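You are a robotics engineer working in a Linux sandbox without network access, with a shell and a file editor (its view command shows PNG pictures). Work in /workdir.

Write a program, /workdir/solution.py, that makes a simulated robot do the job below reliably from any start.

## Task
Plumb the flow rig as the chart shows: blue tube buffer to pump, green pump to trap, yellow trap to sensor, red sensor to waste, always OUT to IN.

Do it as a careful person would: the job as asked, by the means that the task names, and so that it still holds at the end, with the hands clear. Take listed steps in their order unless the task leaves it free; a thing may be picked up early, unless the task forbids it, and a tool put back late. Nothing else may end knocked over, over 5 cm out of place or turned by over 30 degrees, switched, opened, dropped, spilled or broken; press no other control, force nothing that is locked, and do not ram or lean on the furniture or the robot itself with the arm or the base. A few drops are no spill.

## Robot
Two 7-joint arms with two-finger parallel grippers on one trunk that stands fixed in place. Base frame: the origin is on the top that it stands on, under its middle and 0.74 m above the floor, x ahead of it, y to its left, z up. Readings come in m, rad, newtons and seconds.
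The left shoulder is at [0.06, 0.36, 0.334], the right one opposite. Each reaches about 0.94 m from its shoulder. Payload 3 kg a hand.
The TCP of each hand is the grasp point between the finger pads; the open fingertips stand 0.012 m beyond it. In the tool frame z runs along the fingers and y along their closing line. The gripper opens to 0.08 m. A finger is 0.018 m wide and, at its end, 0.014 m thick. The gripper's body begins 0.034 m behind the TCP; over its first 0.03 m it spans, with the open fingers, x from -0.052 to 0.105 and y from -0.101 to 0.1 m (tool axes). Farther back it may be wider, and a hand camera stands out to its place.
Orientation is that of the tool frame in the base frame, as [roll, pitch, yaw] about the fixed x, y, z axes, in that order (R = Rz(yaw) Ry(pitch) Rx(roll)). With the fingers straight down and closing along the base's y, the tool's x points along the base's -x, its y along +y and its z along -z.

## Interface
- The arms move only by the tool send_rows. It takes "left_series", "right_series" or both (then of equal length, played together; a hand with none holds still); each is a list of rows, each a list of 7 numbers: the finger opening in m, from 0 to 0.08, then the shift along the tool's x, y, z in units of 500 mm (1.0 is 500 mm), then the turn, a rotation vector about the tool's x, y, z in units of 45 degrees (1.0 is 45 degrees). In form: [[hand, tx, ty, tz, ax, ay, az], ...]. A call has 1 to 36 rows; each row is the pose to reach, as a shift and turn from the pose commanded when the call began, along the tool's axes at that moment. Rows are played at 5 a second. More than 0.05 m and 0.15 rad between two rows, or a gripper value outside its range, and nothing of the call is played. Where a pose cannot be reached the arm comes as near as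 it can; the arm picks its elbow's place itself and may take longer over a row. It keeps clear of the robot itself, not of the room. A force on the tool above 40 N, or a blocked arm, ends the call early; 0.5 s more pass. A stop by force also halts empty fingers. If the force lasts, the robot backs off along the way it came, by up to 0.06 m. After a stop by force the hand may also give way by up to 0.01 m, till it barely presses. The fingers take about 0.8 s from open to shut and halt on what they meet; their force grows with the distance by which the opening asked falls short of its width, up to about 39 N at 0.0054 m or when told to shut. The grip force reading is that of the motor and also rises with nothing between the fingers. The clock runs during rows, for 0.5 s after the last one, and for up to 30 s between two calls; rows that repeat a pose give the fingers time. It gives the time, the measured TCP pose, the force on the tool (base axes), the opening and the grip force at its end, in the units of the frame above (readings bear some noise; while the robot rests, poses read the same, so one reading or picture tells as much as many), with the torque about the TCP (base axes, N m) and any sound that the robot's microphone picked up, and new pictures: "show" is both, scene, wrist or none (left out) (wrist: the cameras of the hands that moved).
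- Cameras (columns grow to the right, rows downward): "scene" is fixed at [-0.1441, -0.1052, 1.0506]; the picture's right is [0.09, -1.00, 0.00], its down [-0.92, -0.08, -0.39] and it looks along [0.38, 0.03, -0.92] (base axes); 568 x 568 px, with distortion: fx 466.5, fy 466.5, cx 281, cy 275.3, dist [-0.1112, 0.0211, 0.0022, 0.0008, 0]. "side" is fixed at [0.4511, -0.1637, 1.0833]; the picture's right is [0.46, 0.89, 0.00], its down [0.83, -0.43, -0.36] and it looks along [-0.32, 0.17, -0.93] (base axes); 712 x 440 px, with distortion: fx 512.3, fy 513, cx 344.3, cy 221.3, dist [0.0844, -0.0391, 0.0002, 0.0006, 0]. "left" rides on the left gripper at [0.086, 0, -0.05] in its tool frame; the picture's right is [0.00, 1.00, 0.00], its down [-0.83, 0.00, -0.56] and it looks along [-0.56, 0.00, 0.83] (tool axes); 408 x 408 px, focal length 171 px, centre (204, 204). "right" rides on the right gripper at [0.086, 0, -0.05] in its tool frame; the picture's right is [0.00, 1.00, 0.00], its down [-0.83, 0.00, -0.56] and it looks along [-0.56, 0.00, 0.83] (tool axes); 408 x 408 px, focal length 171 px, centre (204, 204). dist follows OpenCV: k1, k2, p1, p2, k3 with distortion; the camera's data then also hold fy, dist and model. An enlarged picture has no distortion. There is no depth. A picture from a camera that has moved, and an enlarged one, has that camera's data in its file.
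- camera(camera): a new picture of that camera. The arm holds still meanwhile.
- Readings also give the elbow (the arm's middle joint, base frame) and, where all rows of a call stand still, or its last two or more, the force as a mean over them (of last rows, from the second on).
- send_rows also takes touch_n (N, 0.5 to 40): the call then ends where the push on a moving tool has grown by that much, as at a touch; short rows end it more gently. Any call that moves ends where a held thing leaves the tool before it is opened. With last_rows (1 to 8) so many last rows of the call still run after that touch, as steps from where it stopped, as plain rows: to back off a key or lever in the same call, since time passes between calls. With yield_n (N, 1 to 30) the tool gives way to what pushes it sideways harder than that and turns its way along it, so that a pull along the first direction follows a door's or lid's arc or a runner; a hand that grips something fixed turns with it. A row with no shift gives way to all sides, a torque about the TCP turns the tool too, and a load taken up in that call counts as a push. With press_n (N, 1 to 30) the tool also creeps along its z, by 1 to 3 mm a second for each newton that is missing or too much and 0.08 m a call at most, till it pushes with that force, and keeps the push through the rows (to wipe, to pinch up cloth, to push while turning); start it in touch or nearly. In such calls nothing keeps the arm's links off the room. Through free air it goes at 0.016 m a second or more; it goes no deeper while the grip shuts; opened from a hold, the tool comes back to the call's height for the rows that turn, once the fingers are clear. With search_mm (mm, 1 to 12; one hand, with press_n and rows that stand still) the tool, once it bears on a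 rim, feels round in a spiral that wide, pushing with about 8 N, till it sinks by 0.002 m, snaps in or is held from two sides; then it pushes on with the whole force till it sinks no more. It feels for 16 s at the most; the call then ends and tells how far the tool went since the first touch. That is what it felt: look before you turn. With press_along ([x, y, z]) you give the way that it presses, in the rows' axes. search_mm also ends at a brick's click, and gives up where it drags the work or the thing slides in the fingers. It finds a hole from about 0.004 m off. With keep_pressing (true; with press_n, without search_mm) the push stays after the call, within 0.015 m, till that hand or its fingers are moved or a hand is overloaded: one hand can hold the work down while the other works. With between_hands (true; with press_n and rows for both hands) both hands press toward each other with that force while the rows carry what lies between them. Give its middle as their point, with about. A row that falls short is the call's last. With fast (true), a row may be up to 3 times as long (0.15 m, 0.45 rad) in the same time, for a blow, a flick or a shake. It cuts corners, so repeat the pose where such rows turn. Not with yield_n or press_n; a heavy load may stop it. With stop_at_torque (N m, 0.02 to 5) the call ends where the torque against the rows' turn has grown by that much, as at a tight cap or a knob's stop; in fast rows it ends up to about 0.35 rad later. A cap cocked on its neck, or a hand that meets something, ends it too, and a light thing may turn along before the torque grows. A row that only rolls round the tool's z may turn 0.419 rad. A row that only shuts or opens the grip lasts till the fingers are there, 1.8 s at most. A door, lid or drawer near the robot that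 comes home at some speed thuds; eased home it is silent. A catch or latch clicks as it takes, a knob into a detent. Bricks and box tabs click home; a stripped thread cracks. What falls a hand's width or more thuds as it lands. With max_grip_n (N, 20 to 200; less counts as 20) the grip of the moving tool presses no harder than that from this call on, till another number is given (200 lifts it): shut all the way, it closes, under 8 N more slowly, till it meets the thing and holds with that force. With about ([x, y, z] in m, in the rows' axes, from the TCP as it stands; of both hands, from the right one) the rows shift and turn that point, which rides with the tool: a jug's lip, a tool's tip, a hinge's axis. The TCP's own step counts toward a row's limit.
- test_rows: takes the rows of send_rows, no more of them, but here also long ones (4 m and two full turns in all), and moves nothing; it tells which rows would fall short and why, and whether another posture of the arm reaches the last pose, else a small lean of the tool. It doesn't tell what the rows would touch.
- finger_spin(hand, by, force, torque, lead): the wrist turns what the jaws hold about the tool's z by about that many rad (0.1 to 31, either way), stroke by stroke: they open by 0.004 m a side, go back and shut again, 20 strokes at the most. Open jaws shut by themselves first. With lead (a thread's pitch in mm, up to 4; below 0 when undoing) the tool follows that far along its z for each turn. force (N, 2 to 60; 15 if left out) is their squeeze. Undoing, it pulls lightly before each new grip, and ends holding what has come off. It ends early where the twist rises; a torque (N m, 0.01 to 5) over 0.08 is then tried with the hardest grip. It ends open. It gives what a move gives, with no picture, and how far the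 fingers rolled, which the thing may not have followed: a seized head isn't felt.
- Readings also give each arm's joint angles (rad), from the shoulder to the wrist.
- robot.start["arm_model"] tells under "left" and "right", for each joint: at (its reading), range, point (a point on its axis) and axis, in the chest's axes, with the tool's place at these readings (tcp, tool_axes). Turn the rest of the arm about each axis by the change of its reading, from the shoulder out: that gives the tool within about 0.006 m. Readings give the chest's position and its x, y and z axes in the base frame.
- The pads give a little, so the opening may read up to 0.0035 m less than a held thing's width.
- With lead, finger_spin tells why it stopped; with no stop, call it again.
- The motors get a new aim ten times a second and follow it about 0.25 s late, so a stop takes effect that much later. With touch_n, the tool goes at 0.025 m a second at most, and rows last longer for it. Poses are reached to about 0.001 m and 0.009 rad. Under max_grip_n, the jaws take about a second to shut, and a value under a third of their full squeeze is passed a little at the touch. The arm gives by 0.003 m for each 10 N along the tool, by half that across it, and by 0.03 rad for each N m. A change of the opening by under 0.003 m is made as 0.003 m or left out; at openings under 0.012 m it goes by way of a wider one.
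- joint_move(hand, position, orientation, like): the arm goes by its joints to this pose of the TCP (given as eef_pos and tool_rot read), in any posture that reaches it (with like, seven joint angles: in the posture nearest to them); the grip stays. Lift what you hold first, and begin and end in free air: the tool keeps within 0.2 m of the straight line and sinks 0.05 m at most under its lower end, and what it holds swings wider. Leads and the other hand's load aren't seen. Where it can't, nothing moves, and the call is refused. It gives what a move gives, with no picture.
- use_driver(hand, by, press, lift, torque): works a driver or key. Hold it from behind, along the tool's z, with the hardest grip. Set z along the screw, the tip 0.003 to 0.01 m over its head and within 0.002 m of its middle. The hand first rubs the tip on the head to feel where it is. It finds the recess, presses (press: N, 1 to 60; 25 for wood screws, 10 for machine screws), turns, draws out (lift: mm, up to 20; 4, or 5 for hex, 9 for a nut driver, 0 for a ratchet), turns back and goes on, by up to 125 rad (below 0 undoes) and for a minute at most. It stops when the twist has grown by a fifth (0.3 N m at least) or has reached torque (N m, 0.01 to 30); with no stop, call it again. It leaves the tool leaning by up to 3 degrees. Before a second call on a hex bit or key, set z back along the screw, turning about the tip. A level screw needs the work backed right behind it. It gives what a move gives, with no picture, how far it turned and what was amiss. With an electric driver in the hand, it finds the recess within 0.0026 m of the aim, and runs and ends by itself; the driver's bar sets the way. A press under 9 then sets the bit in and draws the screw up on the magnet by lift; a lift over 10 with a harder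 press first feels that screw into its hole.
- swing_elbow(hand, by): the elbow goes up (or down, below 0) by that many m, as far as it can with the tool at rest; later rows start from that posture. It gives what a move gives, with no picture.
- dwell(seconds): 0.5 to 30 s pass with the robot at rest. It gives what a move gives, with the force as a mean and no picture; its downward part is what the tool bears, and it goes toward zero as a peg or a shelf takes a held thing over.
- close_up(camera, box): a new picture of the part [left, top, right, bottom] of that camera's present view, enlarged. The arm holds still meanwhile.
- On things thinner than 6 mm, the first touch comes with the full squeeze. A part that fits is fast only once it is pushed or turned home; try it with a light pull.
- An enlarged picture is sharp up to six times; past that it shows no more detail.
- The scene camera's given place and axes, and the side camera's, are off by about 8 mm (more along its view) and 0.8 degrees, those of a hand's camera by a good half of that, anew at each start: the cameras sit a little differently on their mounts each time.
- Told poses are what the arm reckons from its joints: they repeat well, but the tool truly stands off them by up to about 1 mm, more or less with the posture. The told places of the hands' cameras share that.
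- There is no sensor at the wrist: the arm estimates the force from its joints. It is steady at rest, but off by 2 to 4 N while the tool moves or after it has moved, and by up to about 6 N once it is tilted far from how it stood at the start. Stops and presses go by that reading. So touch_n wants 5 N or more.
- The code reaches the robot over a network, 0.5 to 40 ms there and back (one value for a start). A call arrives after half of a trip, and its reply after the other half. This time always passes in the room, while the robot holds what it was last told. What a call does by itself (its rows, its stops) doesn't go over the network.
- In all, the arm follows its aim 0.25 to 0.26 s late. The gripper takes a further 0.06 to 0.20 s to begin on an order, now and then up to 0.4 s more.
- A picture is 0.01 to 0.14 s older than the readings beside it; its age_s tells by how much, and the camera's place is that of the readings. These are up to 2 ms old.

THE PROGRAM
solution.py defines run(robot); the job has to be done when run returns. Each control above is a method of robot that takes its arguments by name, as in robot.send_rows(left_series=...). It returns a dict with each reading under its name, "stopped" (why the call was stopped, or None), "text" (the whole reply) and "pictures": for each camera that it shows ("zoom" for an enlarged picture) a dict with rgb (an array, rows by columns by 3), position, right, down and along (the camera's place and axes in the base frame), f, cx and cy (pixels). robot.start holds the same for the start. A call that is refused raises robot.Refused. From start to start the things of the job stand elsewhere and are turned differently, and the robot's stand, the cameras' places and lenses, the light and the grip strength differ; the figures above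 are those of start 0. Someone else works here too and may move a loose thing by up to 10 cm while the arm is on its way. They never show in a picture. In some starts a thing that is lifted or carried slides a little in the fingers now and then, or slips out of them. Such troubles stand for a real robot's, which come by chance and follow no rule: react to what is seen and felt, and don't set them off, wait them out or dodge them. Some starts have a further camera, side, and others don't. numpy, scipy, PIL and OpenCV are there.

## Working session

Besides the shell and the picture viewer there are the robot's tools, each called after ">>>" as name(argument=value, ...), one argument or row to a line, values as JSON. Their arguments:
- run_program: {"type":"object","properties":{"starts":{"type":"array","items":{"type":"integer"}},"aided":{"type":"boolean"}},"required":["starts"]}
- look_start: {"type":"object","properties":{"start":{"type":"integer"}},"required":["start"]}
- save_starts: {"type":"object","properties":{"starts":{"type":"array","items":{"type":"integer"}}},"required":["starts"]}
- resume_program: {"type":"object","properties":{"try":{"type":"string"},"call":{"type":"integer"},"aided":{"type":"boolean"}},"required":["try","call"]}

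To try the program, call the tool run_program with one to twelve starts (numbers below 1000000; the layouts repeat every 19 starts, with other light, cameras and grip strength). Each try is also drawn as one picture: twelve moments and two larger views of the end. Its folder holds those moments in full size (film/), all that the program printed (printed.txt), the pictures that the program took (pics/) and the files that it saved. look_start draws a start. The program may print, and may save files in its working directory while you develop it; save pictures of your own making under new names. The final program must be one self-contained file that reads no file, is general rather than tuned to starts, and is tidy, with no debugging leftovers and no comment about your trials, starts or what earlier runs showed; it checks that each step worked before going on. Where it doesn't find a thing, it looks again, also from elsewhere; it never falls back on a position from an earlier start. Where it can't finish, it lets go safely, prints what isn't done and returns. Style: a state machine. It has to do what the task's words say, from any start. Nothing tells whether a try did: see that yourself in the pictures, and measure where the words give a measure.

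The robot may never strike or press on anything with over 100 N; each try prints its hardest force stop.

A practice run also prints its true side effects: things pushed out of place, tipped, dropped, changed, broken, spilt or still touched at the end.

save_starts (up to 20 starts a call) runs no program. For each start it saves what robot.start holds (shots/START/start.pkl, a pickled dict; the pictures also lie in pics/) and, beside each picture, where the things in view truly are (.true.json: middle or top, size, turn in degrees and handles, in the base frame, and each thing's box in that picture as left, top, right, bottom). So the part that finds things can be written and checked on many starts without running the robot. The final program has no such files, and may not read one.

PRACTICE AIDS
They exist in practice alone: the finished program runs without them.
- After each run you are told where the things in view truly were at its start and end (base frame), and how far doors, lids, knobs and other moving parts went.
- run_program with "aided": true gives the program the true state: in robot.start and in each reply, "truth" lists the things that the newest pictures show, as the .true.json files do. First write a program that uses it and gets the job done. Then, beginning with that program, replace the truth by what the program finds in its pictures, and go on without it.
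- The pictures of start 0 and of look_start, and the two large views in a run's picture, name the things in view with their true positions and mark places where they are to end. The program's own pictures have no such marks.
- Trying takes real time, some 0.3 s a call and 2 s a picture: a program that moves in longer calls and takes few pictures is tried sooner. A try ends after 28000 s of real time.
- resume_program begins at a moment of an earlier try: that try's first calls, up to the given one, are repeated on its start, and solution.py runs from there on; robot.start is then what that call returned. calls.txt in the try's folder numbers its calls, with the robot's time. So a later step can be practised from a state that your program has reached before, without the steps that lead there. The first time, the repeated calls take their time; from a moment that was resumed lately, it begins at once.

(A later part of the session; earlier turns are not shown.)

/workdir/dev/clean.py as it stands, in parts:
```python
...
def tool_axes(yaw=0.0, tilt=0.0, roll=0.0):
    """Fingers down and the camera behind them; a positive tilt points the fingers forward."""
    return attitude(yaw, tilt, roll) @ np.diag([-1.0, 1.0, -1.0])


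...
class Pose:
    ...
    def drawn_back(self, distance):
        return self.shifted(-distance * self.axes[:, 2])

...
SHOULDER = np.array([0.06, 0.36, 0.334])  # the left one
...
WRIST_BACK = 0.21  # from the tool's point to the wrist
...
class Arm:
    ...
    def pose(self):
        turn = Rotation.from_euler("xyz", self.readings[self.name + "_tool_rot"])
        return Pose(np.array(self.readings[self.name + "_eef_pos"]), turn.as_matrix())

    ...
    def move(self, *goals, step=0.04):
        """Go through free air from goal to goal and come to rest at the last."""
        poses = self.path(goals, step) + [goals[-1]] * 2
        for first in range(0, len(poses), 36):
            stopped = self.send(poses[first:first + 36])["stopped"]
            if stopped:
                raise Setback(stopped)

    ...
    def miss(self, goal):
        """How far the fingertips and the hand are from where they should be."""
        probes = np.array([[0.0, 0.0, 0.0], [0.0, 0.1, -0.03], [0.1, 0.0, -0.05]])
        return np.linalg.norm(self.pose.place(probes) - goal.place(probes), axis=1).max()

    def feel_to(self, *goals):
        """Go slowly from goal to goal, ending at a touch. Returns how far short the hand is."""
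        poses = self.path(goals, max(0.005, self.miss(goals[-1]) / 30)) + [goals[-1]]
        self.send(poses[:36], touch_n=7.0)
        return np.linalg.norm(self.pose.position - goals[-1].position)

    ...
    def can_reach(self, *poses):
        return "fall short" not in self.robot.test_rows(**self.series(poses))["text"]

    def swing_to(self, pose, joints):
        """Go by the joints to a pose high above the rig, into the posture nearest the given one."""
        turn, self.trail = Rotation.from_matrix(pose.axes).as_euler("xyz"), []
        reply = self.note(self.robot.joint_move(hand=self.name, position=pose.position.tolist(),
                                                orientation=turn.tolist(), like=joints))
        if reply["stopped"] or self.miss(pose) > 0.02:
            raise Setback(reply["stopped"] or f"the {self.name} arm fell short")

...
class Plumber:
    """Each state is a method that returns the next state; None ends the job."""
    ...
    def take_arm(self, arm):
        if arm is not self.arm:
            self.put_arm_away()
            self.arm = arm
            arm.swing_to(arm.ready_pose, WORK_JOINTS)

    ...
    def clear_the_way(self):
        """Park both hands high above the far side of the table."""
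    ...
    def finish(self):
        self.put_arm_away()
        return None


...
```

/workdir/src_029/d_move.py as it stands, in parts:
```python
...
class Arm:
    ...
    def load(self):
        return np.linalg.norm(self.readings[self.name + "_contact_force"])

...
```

View /workdir/v/a.png

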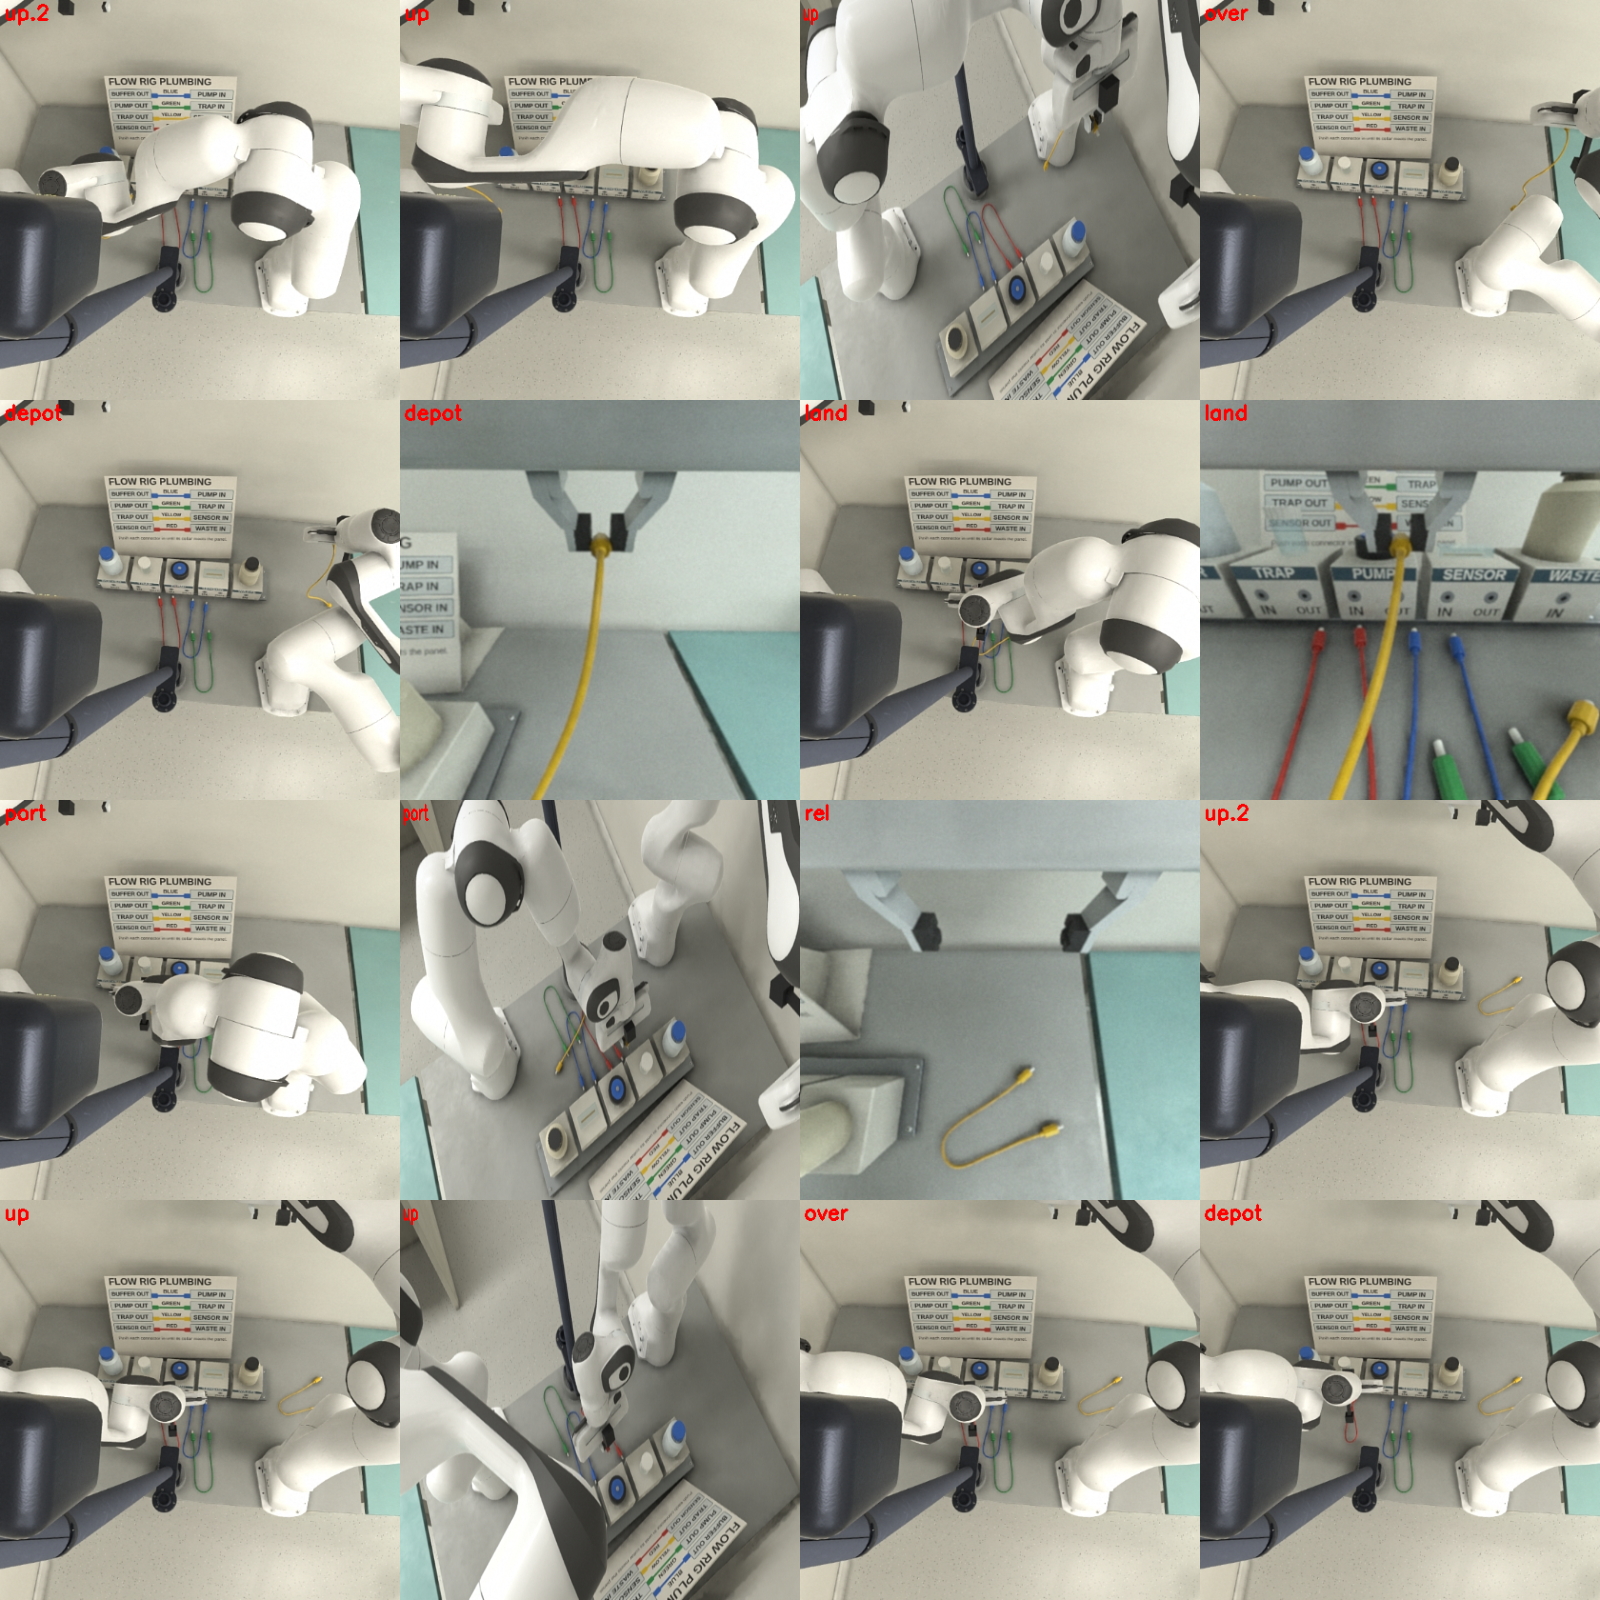

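```bash
cd /workdir && python3 - <<'E'
import json,numpy as np
for s in range(19):
    T=json.load(open(f'shots/{s}/pics/000_scene.true.json'))
    T=T if isinstance(T,list) else T.get('things',T)
    c=[t for t in T if 'chart' in t['name']]
    ends={k:[np.round(np.array(t['centre'][:2])*1000).astype(int).tolist()+[round((t['yaw']+90+180)%360-180)] for t in T if t['name']==k+' connector'] for k in ('yellow','red')}
    print(s,[(t['centre'],t['size'],t['yaw']) for t in c],ends)
E
python3 -c "
import cv2
im=cv2.imread('/workdir/runs/032_start0/film/05_'+[f for f in __import__('os').listdir('/workdir/runs/032_start0/film') if f.startswith('05_')][0][3:]); print(im.shape)"
```

```text
0 [([0.519, 0.045, 0.133], [0.42, 0.193, 0.265], -86.0)] {'yellow': [[249, 223, 6], [254, 173, 6]], 'red': [[247, 64, 15], [253, 18, 15]]}
1 [([0.517, -0.031, 0.133], [0.42, 0.193, 0.265], -88.0)] {'yellow': [[142, 193, 30], [170, 155, 33]], 'red': [[232, 41, -33], [204, -1, -33]]}
2 [([0.522, -0.006, 0.133], [0.42, 0.193, 0.265], -88.0)] {'yellow': [[131, 192, -18], [115, 145, -18]], 'red': [[214, 67, 19], [231, 14, 20]]}
3 [([0.511, 0.031, 0.133], [0.42, 0.193, 0.265], -93.0)] {'yellow': [[151, 167, -9], [164, 122, -2]], 'red': [[218, 208, 16], [230, 159, 15]]}
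4 [([0.52, 0.038, 0.133], [0.42, 0.193, 0.265], -90.0)] {'yellow': [[259, 204, 2], [261, 154, 2]], 'red': [[193, 59, 35], [221, 18, 35]]}
5 [([0.532, -0.052, 0.133], [0.42, 0.193, 0.265], -91.0)] {'yellow': [[179, 173, 17], [195, 126, 17]], 'red': [[242, 188, 28], [265, 143, 28]]}
6 [([0.519, 0.09, 0.133], [0.42, 0.193, 0.265], -94.0)] {'yellow': [[157, 195, 33], [185, 154, 31]], 'red': [[216, 74, -9], [187, 24, -9]]}
7 [([0.513, 0.035, 0.133], [0.42, 0.193, 0.265], -92.0)] {'yellow': [[189, 176, -15], [177, 128, -15]], 'red': [[167, 81, -20], [149, 35, -21]]}
8 [([0.516, -0.032, 0.133], [0.42, 0.193, 0.265], -93.0)] {'yellow': [[104, 180, -14], [92, 131, -14]], 'red': [[217, 116, 8], [225, 67, 8]]}
9 [([0.522, -0.015, 0.133], [0.42, 0.193, 0.265], -89.0)] {'yellow': [[126, 165, -5], [124, 117, -2]], 'red': [[203, 80, -38], [172, 40, -38]]}
10 [([0.514, 0.004, 0.133], [0.42, 0.193, 0.265], -90.0)] {'yellow': [[225, 185, 34], [255, 145, 35]], 'red': [[177, 71, -20], [165, 57, -7]]}
11 [([0.508, -0.004, 0.133], [0.42, 0.193, 0.265], -91.0)] {'yellow': [[165, 233, 36], [194, 194, 37]], 'red': [[204, 102, -36], [174, 59, -35]]}
12 [([0.514, 0.0, 0.133], [0.42, 0.193, 0.265], -87.0)] {'yellow': [[215, 185, -5], [210, 135, -5]], 'red': [[217, 77, 30], [242, 33, 30]]}
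13 [([0.528, -0.038, 0.133], [0.42, 0.193, 0.265], -91.0)] {'yellow': [[254, 206, 2], [255, 156, 2]], 'red': [[229, 76, 21], [257, 26, 24]]}
14 [([0.507, -0.003, 0.133], [0.42, 0.193, 0.265], -91.0)] {'yellow': [[175, 243, 18], [182, 199, 20]], 'red': [[223, 161, -5], [230, 109, -1]]}
15 [([0.526, 0.012, 0.133], [0.42, 0.193, 0.265], -89.0)] {'yellow': [[229, 199, 17], [238, 149, 16]], 'red': [[200, 53, -28], [185, 9, -25]]}
16 [([0.517, 0.011, 0.133], [0.42, 0.193, 0.265], -86.0)] {'yellow': [[174, 243, 13], [181, 200, 15]], 'red': [[250, 175, -6], [244, 126, -7]]}
17 [([0.512, -0.054, 0.133], [0.42, 0.193, 0.265], -90.0)] {'yellow': [[135, 224, 33], [162, 182, 33]], 'red': [[262, 62, -21], [244, 15, -21]]}
18 [([0.517, -0.01, 0.133], [0.42, 0.193, 0.265], -93.0)] {'yellow': [[117, 181, 10], [125, 132, 10]], 'red': [[222, 113, 30], [247, 70, 30]]}
(400, 640, 3)
```

View /workdir/runs/032_start0/film.png

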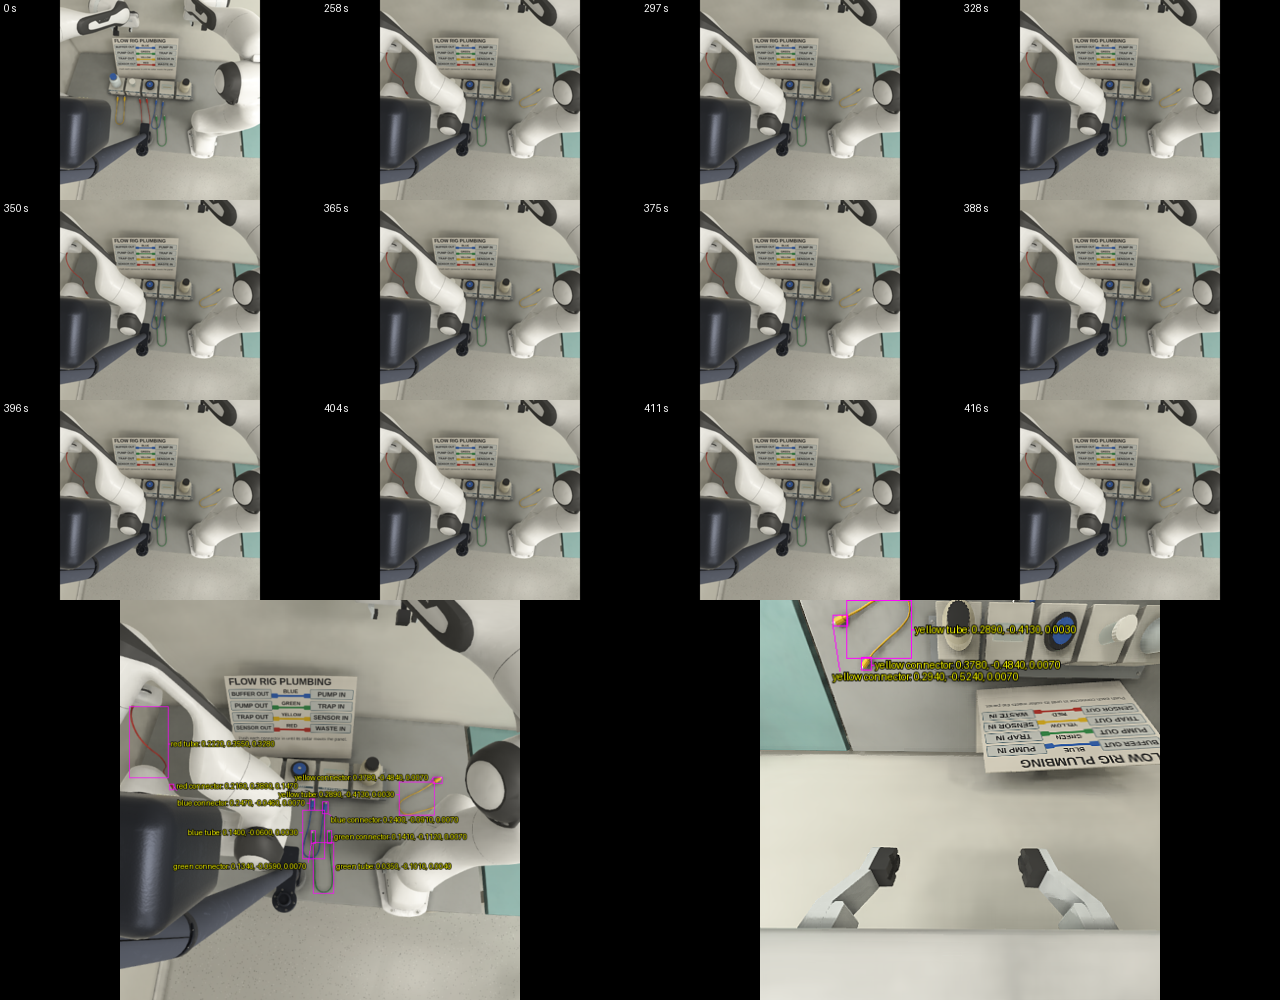

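```bash
cd /workdir && cat > dev/x_kin.py <<'E'

def run(robot):
    pl = Plumber(robot); pl.clear_the_way()
    for a in pl.arms:
        s = a.side
        def go(x, y, z, tilt, yaw=0, label=''):
            g = Pose(np.array([x, y * s, z]), tool_axes(yaw, tilt)); ok = a.can_reach(g)
            if ok: a.move(g, step=0.025)
            print(a.name, (x, y, z, tilt), ok, round(a.miss(g), 3), np.round(a.readings[a.name + '_joint angles'], 1), np.round(a.readings[a.name + '_elbow'], 2), a.readings['time_s'])
        pl.take_arm(a)
        y0 = 0.05 if s > 0 else -0.18
        go(0.2, y0, 0.08, 13)
        go(0.26, y0, 0.29, -5); go(0.30, y0, 0.44, -20); go(0.31, 0.25, 0.44, -20); go(0.33, 0.43, 0.44, -20)
        go(0.42, 0.43, 0.22, 0); go(0.46, 0.43, 0.04, 26); go(0.44, 0.43, 0.24, -15); go(0.48, 0.43, 0.18, -20); go(0.425, 0.48, 0.16, -6); go(0.425, 0.38, 0.16, -6)
        go(0.43, 0.43, 0.04, 26, 30); go(0.43, 0.43, 0.04, 26, -30); go(0.42, 0.43, 0.22, 0)
        if s > 0:
            g = Pose(np.array([0.42, 0.62, 0.12]), tool_axes()); go(0.42, 0.45, 0.12, 0)
            a.feel_to(g); print('wall y', a.pose.position, a.readings['left_contact_force'], a.readings['left_elbow']); go(0.42, 0.43, 0.12, 0)
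            go(0.5, 0.43, 0.12, 0); a.feel_to(Pose(np.array([0.66, 0.43, 0.12]), tool_axes())); print('wall x', a.pose.position, a.readings['left_contact_force']); go(0.42, 0.43, 0.22, 0)
        go(0.33, 0.43, 0.44, -20); go(0.31, 0.25, 0.44, -20)
        y1 = -0.22 if s > 0 else 0.14
        go(0.29, y1, 0.44, -10 if s > 0 else -20); go(0.25, y1, 0.22, 0 if s > 0 else -10); go(0.23, y1, 0.12, 13 if s > 0 else 0)
        go(0.22, 0, 0.12, 13)
    pl.finish()
E
cat dev/clean.py dev/x_kin.py > solution.py
```

```text
(no output)
```

>>> run_program(
  starts=[0],
)

```text
start 0: the program crashed; ended at 23 s after 15 calls; force stops 0; side effects: none; picture: runs/033_start0/film.png
truly, at the start (base frame, m): yellow tube middle [0.148, 0.188, 0.003]; yellow connector middle [0.249, 0.223, 0.007], turned -84.0 degrees; yellow connector middle [0.254, 0.173, 0.007], turned -84.0 degrees; red tube middle [0.149, 0.017, 0.003]; red connector middle [0.247, 0.064, 0.007], turned -75.0 degrees; red connector middle [0.253, 0.018, 0.007], turned -75.0 degrees; blue tube middle [0.14, -0.062, 0.003]; blue connector middle [0.248, -0.047, 0.007], turned -92.0 degrees; blue connector middle [0.239, -0.093, 0.007], turned -94.0 degrees; green tube middle [0.035, -0.101, 0.004]; green connector middle [0.134, -0.059, 0.007], turned -80.0 degrees; green connector middle [0.141, -0.112, 0.007], turned -82.0 degrees; plumbing chart middle [0.519, 0.045, 0.133], turned -86.0 degrees
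truly, at the end (base frame, m): yellow tube middle [0.148, 0.188, 0.003]; yellow connector middle [0.249, 0.223, 0.007], turned -84.0 degrees; yellow connector middle [0.254, 0.173, 0.007], turned -84.0 degrees; red tube middle [0.149, 0.017, 0.003]; red connector middle [0.247, 0.064, 0.007], turned -75.0 degrees; red connector middle [0.253, 0.018, 0.007], turned -75.0 degrees; blue tube middle [0.14, -0.062, 0.003]; blue connector middle [0.248, -0.047, 0.007], turned -92.0 degrees; blue connector middle [0.239, -0.093, 0.007], turned -94.0 degrees; green tube middle [0.035, -0.101, 0.004]; green connector middle [0.134, -0.059, 0.007], turned -80.0 degrees; green connector middle [0.141, -0.112, 0.007], turned -82.0 degrees
left (0.2, 0.05, 0.08, 13) True 0.001 [ 0.8  0.1  0.2  2.9 -1.1  0.2  2.1] [0.11 0.28 0.64] 13.0
left (0.26, 0.05, 0.29, -5) True 0.001 [ 1.1 -0.5 -0.1  2.7  0.   1.   1. ] [0.03 0.43 0.65] 15.8
left (0.3, 0.05, 0.44, -20) True 0.001 [ 1.1 -0.4 -0.3  2.2  0.2  1.6  0.8] [0.06 0.41 0.66] 18.2
left (0.31, 0.25, 0.44, -20) True 0.001 [ 0.9 -0.8 -0.4  2.4 -0.1  1.8  0.6] [-0.01  0.51  0.61] 20.8
Traceback (most recent call last):
  File "solution.py", line 1749, in run
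    go(0.26, y0, 0.29, -5); go(0.30, y0, 0.44, -20); go(0.31, 0.25, 0.44, -20); go(0.33, 0.43, 0.44, -20)
                                                                                ~~^^^^^^^^^^^^^^^^^^^^^^^
  File "solution.py", line 1744, in go
    if ok: a.move(g, step=0.025)
           ~~~~~~^^^^^^^^^^^^^^^
  File "solution.py", line 890, in move
    raise Setback(stopped)
<run_path>.Setback: stopped in row 8 (left hand): the arm was blocked; the commanded pose is now the measured one
```

```bash
cd /workdir && cat runs/033_start0/printed.txt
```

```text
left (0.2, 0.05, 0.08, 13) True 0.001 [ 0.8  0.1  0.2  2.9 -1.1  0.2  2.1] [0.11 0.28 0.64] 13.0
left (0.26, 0.05, 0.29, -5) True 0.001 [ 1.1 -0.5 -0.1  2.7  0.   1.   1. ] [0.03 0.43 0.65] 15.8
left (0.3, 0.05, 0.44, -20) True 0.001 [ 1.1 -0.4 -0.3  2.2  0.2  1.6  0.8] [0.06 0.41 0.66] 18.2
left (0.31, 0.25, 0.44, -20) True 0.001 [ 0.9 -0.8 -0.4  2.4 -0.1  1.8  0.6] [-0.01  0.51  0.61] 20.8
Traceback (most recent call last):
  File "solution.py", line 1749, in run
    go(0.26, y0, 0.29, -5); go(0.30, y0, 0.44, -20); go(0.31, 0.25, 0.44, -20); go(0.33, 0.43, 0.44, -20)
                                                                                ~~^^^^^^^^^^^^^^^^^^^^^^^
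  File "solution.py", line 1744, in go
    if ok: a.move(g, step=0.025)
           ~~~~~~^^^^^^^^^^^^^^^
  File "solution.py", line 890, in move
    raise Setback(stopped)
<run_path>.Setback: stopped in row 8 (left hand): the arm was blocked; the commanded pose is now the measured one
```

```bash
cd /workdir && cat > dev/x_kin.py <<'E'

def run(robot):
    pl = Plumber(robot); pl.clear_the_way()
    for a in pl.arms:
        s = a.side
        def go(x, y, z, tilt, yaw=0, swing=False):
            g = Pose(np.array([x, y * s, z]), tool_axes(yaw, tilt)); ok = swing or a.can_reach(g)
            try:
                if swing:
                    w = g.drawn_back(WRIST_BACK).position * [1, s, 1] - SHOULDER; t = float(np.arctan2(-w[1], w[0]))
                    a.swing_to(g, [t, -0.3, 0.0, 2.5, 0.0, 0.95, t])
                elif ok: a.move(g, step=0.025)
            except Exception as e: print('!!', e)
            print(a.name, (x, y, z, tilt), ok, round(a.miss(g), 3), np.round(a.readings[a.name + '_joint angles'], 1), np.round(a.readings[a.name + '_elbow'], 2), a.readings['time_s'])
        pl.take_arm(a)
        y0 = 0.05 if s > 0 else -0.18
        go(0.2, y0, 0.08, 13)
        go(0.26, y0, 0.29, -5); go(0.30, y0, 0.44, -20); go(0.31, 0.12, 0.44, -20, swing=True); go(0.31, 0.28, 0.44, -20, swing=True); go(0.33, 0.43, 0.44, -20, swing=True)
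        go(0.42, 0.43, 0.22, 0); go(0.46, 0.43, 0.04, 26); go(0.44, 0.43, 0.24, -15); go(0.48, 0.43, 0.18, -20); go(0.425, 0.48, 0.16, -6); go(0.425, 0.38, 0.16, -6)
        go(0.43, 0.43, 0.04, 26, 30); go(0.43, 0.43, 0.04, 26, -30); go(0.42, 0.43, 0.22, 0)
        if s > 0:
            g = Pose(np.array([0.42, 0.62, 0.12]), tool_axes()); go(0.42, 0.45, 0.12, 0)
            a.feel_to(g); print('wall y', a.pose.position, a.readings['left_contact_force'], a.readings['left_elbow']); go(0.42, 0.43, 0.12, 0)
            go(0.5, 0.43, 0.12, 0); a.feel_to(Pose(np.array([0.66, 0.43, 0.12]), tool_axes())); print('wall x', a.pose.position, a.readings['left_contact_force']); go(0.42, 0.43, 0.22, 0)
        go(0.33, 0.43, 0.44, -20); go(0.31, 0.28, 0.44, -20, swing=True); go(0.31, 0.12, 0.44, -20, swing=True)
        y1 = -0.22 if s > 0 else 0.14
        go(0.29, y1, 0.44, -10 if s > 0 else -20, swing=True); go(0.25, y1, 0.22, 0 if s > 0 else -10); go(0.23, y1, 0.12, 13 if s > 0 else 0)
        go(0.22, 0, 0.12, 13)
    pl.finish()
E
cat dev/clean.py dev/x_kin.py > solution.py
```

```text
(no output)
```

>>> run_program(
  starts=[0],
  aided=true,
)

```text
start 0: the program ran to its end; ended at 151 s after 98 calls; force stops 0; side effects: none; picture: runs/034_start0/film.png
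truly, at the start (base frame, m): yellow tube middle [0.148, 0.188, 0.003]; yellow connector middle [0.249, 0.223, 0.007], turned -84.0 degrees; yellow connector middle [0.254, 0.173, 0.007], turned -84.0 degrees; red tube middle [0.149, 0.017, 0.003]; red connector middle [0.247, 0.064, 0.007], turned -75.0 degrees; red connector middle [0.253, 0.018, 0.007], turned -75.0 degrees; blue tube middle [0.14, -0.062, 0.003]; blue connector middle [0.248, -0.047, 0.007], turned -92.0 degrees; blue connector middle [0.239, -0.093, 0.007], turned -94.0 degrees; green tube middle [0.035, -0.101, 0.004]; green connector middle [0.134, -0.059, 0.007], turned -80.0 degrees; green connector middle [0.141, -0.112, 0.007], turned -82.0 degrees; plumbing chart middle [0.519, 0.045, 0.133], turned -86.0 degrees
truly, at the end (base frame, m): yellow tube middle [0.148, 0.188, 0.003]; yellow connector middle [0.249, 0.223, 0.007], turned -84.0 degrees; yellow connector middle [0.254, 0.173, 0.007], turned -84.0 degrees; red tube middle [0.149, 0.017, 0.003]; red connector middle [0.247, 0.064, 0.007], turned -75.0 degrees; red connector middle [0.253, 0.018, 0.007], turned -75.0 degrees; blue tube middle [0.14, -0.062, 0.003]; blue connector middle [0.248, -0.047, 0.007], turned -92.0 degrees; blue connector middle [0.239, -0.093, 0.007], turned -94.0 degrees; green tube middle [0.035, -0.101, 0.004]; green connector middle [0.134, -0.059, 0.007], turned -80.0 degrees; green connector middle [0.141, -0.112, 0.007], turned -82.0 degrees
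3  0.3 -0.1  2.   0.   0.9  1.2] [0.11 0.19 0.61] 76.8
left (0.23, -0.22, 0.12, 13) True 0.001 [ 1.5  0.5 -0.2  2.1 -0.3  0.6  1.5] [0.09 0.15 0.58] 78.8
left (0.22, 0, 0.12, 13) True 0.001 [ 1.5 -0.  -0.3  2.8 -0.6  0.4  1.7] [0.09 0.29 0.65] 81.6
right (0.2, -0.18, 0.08, 13) True 0.002 [ 1.3  0.4  0.   2.2 -0.5  0.5  1.8] [ 0.11 -0.15  0.58] 90.9
right (0.26, -0.18, 0.29, -5) True 0.001 [1.  0.1 0.2 2.  0.1 1.  1.2] [ 0.11 -0.24  0.63] 93.7
right (0.3, -0.18, 0.44, -20) False 0.181 [1.  0.1 0.2 2.  0.1 1.  1.2] [ 0.11 -0.24  0.63] 93.7
right (0.31, 0.12, 0.44, -20) True 0.001 [ 1.1 -0.5 -0.4  2.3  0.1  1.6  0.8] [ 0.04 -0.46  0.65] 95.6
right (0.31, 0.28, 0.44, -20) True 0.001 [ 0.4 -0.7 -0.2  2.4  0.   1.8  0.3] [-0.07 -0.43  0.62] 97.3
right (0.33, 0.43, 0.44, -20) True 0.001 [-0.4 -0.7  0.2  2.4 -0.   1.8 -0.3] [-0.05 -0.29  0.63] 99.5
right (0.42, 0.43, 0.22, 0) True 0.001 [-0.4 -0.4  0.2  2.8  0.1  0.7 -0.3] [ 0.03 -0.33  0.66] 102.5
right (0.46, 0.43, 0.04, 26) True 0.001 [ 0.1  0.4 -0.2  2.5  2.6  0.2 -2.6] [ 0.25 -0.35  0.6 ] 105.7
right (0.44, 0.43, 0.24, -15) True 0.002 [ 1.7  0.7 -1.9  2.5  0.6  1.2 -0.6] [ 0.11 -0.18  0.6 ] 109.9
right (0.48, 0.43, 0.18, -20) True 0.001 [ 1.3  0.6 -1.5  2.3  0.5  1.2 -0.6] [ 0.19 -0.22  0.6 ] 111.5
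right (0.425, 0.48, 0.16, -6) True 0.001 [ 1.5  0.5 -1.8  2.7  0.7  0.8 -0.8] [ 0.14 -0.23  0.62] 113.3
right (0.425, 0.38, 0.16, -6) True 0.0 [ 1.8  0.6 -1.8  2.7  0.8  0.9 -0.6] [ 0.09 -0.18  0.61] 115.3
right (0.43, 0.43, 0.04, 26) True 0.001 [ 0.8  0.4 -0.9  2.7  2.   0.6 -2.4] [ 0.23 -0.27  0.6 ] 117.8
right (0.43, 0.43, 0.04, 26) True 0.0 [ 0.9  0.6 -0.8  2.6  2.7  0.2 -1.9] [ 0.23 -0.22  0.57] 120.6
right (0.42, 0.43, 0.22, 0) True 0.001 [ 1.9  0.8 -2.   2.7  0.9  1.  -0.8] [ 0.07 -0.15  0.58] 124.2
right (0.33, 0.43, 0.44, -20) True 0.003 [ 1.9  1.  -2.4  2.3  0.3  1.9 -0.8] [ 0.04 -0.13  0.57] 127.2
right (0.31, 0.28, 0.44, -20) True 0.001 [ 0.4 -0.7 -0.1  2.4  0.   1.8  0.4] [-0.07 -0.43  0.62] 131.9
right (0.31, 0.12, 0.44, -20) True 0.001 [ 1.1 -0.5 -0.4  2.3  0.1  1.6  0.8] [ 0.04 -0.46  0.64] 133.7
right (0.29, 0.14, 0.44, -20) True 0.001 [ 1.  -0.6 -0.3  2.3  0.1  1.6  0.8] [ 0.02 -0.48  0.64] 134.6
right (0.25, 0.14, 0.22, -10) True 0.002 [ 1.  -0.6 -0.2  2.9 -0.   0.9  0.8] [ 0.02 -0.46  0.64] 137.3
right (0.23, 0.14, 0.12, 0) True 0.001 [-0.1 -1.   1.5  3.   1.4  1.   0.1] [-0.19 -0.24  0.51] 141.2
right (0.22, 0, 0.12, 13) True 0.001 [-0.2 -0.7  1.7  2.7  1.   0.5  0.6] [-0.12 -0.23  0.57] 144.2
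```

```bash
cd /workdir && cat runs/034_start0/printed.txt
```

```text
left (0.2, 0.05, 0.08, 13) True 0.001 [ 0.8  0.1  0.2  2.9 -1.1  0.2  2.1] [0.11 0.28 0.64] 13.0
left (0.26, 0.05, 0.29, -5) True 0.001 [ 1.1 -0.5 -0.1  2.7  0.   1.   1. ] [0.03 0.43 0.65] 15.8
left (0.3, 0.05, 0.44, -20) True 0.001 [ 1.1 -0.4 -0.3  2.2  0.2  1.6  0.8] [0.06 0.41 0.66] 18.2
left (0.31, 0.12, 0.44, -20) True 0.001 [ 1.1 -0.5 -0.4  2.3  0.1  1.6  0.8] [0.04 0.46 0.64] 19.1
left (0.31, 0.28, 0.44, -20) True 0.001 [ 0.4 -0.7 -0.1  2.4  0.   1.8  0.3] [-0.07  0.43  0.62] 20.9
left (0.33, 0.43, 0.44, -20) True 0.001 [-0.4 -0.7  0.2  2.4 -0.   1.8 -0.3] [-0.05  0.29  0.63] 23.1
left (0.42, 0.43, 0.22, 0) True 0.002 [-0.4 -0.4  0.2  2.8  0.1  0.7 -0.3] [0.03 0.33 0.66] 26.1
left (0.46, 0.43, 0.04, 26) True 0.001 [-1.9 -0.8  2.1  2.6  2.2  0.6 -1.8] [0.21 0.14 0.53] 30.2
left (0.44, 0.43, 0.24, -15) True 0.002 [-1.5 -0.7  1.3  2.5  0.6  1.3 -0.7] [0.12 0.16 0.58] 33.0
left (0.48, 0.43, 0.18, -20) True 0.0 [-1.8 -0.7  1.6  2.3  0.6  1.2 -0.6] [0.19 0.18 0.57] 34.6
left (0.425, 0.48, 0.16, -6) True 0.0 [-1.7 -0.6  1.4  2.6  0.8  0.9 -0.9] [0.16 0.19 0.6 ] 36.4
left (0.425, 0.38, 0.16, -6) True 0.001 [-1.3 -0.7  1.4  2.7  0.9  1.  -0.7] [0.1  0.15 0.58] 38.4
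left (0.43, 0.43, 0.04, 26) True 0.0 [-1.7 -0.9  2.1  2.7  2.3  0.4 -1.1] [0.18 0.1  0.5 ] 40.8
left (0.43, 0.43, 0.04, 26) True 0.001 [-1.8 -1.1  1.9  2.8  2.1  1.2 -2.1] [0.2  0.09 0.46] 43.6
left (0.42, 0.43, 0.22, 0) True 0.002 [-1.5 -1.2  1.3  2.7  1.1  1.3 -1. ] [0.11 0.07 0.48] 46.1
left (0.42, 0.45, 0.12, 0) True 0.001 [-1.6 -1.1  1.6  2.7  1.4  1.1 -1.1] [0.16 0.08 0.47] 48.1
wall y [0.4204 0.5499 0.1192] [-3.9, -8.1, 6.3] [0.248, 0.1319, 0.472]
left (0.42, 0.43, 0.12, 0) True 0.001 [-1.6 -1.1  1.6  2.7  1.4  1.1 -1.1] [0.14 0.08 0.48] 55.0
left (0.5, 0.43, 0.12, 0) True 0.001 [-1.8 -1.1  1.7  2.5  1.3  1.2 -1. ] [0.2  0.1  0.47] 56.8
wall x [0.5861 0.4305 0.1196] [-2.1, 2.2, 1.7]
left (0.42, 0.43, 0.22, 0) True 0.001 [-1.5 -1.2  1.3  2.7  1.1  1.3 -1. ] [0.1  0.07 0.48] 63.7
left (0.33, 0.43, 0.44, -20) True 0.002 [-1.5 -1.1  0.8  2.3  0.4  1.9 -1. ] [0.1  0.1  0.52] 66.7
left (0.31, 0.28, 0.44, -20) True 0.0 [ 0.4 -0.7 -0.1  2.4  0.   1.8  0.4] [-0.07  0.43  0.62] 70.6
left (0.31, 0.12, 0.44, -20) True 0.0 [ 1.1 -0.5 -0.4  2.3  0.1  1.6  0.8] [0.04 0.46 0.64] 72.3
!! it found no way there; nothing moved
left (0.29, -0.22, 0.44, -10) True 0.342 [ 1.1 -0.5 -0.4  2.3  0.1  1.6  0.8] [0.04 0.46 0.64] 72.3
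left (0.25, -0.22, 0.22, 0) True 0.001 [ 1.3  0.3 -0.1  2.   0.   0.9  1.2] [0.11 0.19 0.61] 76.8
left (0.23, -0.22, 0.12, 13) True 0.001 [ 1.5  0.5 -0.2  2.1 -0.3  0.6  1.5] [0.09 0.15 0.58] 78.8
left (0.22, 0, 0.12, 13) True 0.001 [ 1.5 -0.  -0.3  2.8 -0.6  0.4  1.7] [0.09 0.29 0.65] 81.6
right (0.2, -0.18, 0.08, 13) True 0.002 [ 1.3  0.4  0.   2.2 -0.5  0.5  1.8] [ 0.11 -0.15  0.58] 90.9
right (0.26, -0.18, 0.29, -5) True 0.001 [1.  0.1 0.2 2.  0.1 1.  1.2] [ 0.11 -0.24  0.63] 93.7
right (0.3, -0.18, 0.44, -20) False 0.181 [1.  0.1 0.2 2.  0.1 1.  1.2] [ 0.11 -0.24  0.63] 93.7
right (0.31, 0.12, 0.44, -20) True 0.001 [ 1.1 -0.5 -0.4  2.3  0.1  1.6  0.8] [ 0.04 -0.46  0.65] 95.6
right (0.31, 0.28, 0.44, -20) True 0.001 [ 0.4 -0.7 -0.2  2.4  0.   1.8  0.3] [-0.07 -0.43  0.62] 97.3
right (0.33, 0.43, 0.44, -20) True 0.001 [-0.4 -0.7  0.2  2.4 -0.   1.8 -0.3] [-0.05 -0.29  0.63] 99.5
right (0.42, 0.43, 0.22, 0) True 0.001 [-0.4 -0.4  0.2  2.8  0.1  0.7 -0.3] [ 0.03 -0.33  0.66] 102.5
right (0.46, 0.43, 0.04, 26) True 0.001 [ 0.1  0.4 -0.2  2.5  2.6  0.2 -2.6] [ 0.25 -0.35  0.6 ] 105.7
right (0.44, 0.43, 0.24, -15) True 0.002 [ 1.7  0.7 -1.9  2.5  0.6  1.2 -0.6] [ 0.11 -0.18  0.6 ] 109.9
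right (0.48, 0.43, 0.18, -20) True 0.001 [ 1.3  0.6 -1.5  2.3  0.5  1.2 -0.6] [ 0.19 -0.22  0.6 ] 111.5
right (0.425, 0.48, 0.16, -6) True 0.001 [ 1.5  0.5 -1.8  2.7  0.7  0.8 -0.8] [ 0.14 -0.23  0.62] 113.3
right (0.425, 0.38, 0.16, -6) True 0.0 [ 1.8  0.6 -1.8  2.7  0.8  0.9 -0.6] [ 0.09 -0.18  0.61] 115.3
right (0.43, 0.43, 0.04, 26) True 0.001 [ 0.8  0.4 -0.9  2.7  2.   0.6 -2.4] [ 0.23 -0.27  0.6 ] 117.8
right (0.43, 0.43, 0.04, 26) True 0.0 [ 0.9  0.6 -0.8  2.6  2.7  0.2 -1.9] [ 0.23 -0.22  0.57] 120.6
right (0.42, 0.43, 0.22, 0) True 0.001 [ 1.9  0.8 -2.   2.7  0.9  1.  -0.8] [ 0.07 -0.15  0.58] 124.2
right (0.33, 0.43, 0.44, -20) True 0.003 [ 1.9  1.  -2.4  2.3  0.3  1.9 -0.8] [ 0.04 -0.13  0.57] 127.2
right (0.31, 0.28, 0.44, -20) True 0.001 [ 0.4 -0.7 -0.1  2.4  0.   1.8  0.4] [-0.07 -0.43  0.62] 131.9
right (0.31, 0.12, 0.44, -20) True 0.001 [ 1.1 -0.5 -0.4  2.3  0.1  1.6  0.8] [ 0.04 -0.46  0.64] 133.7
right (0.29, 0.14, 0.44, -20) True 0.001 [ 1.  -0.6 -0.3  2.3  0.1  1.6  0.8] [ 0.02 -0.48  0.64] 134.6
right (0.25, 0.14, 0.22, -10) True 0.002 [ 1.  -0.6 -0.2  2.9 -0.   0.9  0.8] [ 0.02 -0.46  0.64] 137.3
right (0.23, 0.14, 0.12, 0) True 0.001 [-0.1 -1.   1.5  3.   1.4  1.   0.1] [-0.19 -0.24  0.51] 141.2
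right (0.22, 0, 0.12, 13) True 0.001 [-0.2 -0.7  1.7  2.7  1.   0.5  0.6] [-0.12 -0.23  0.57] 144.2
```

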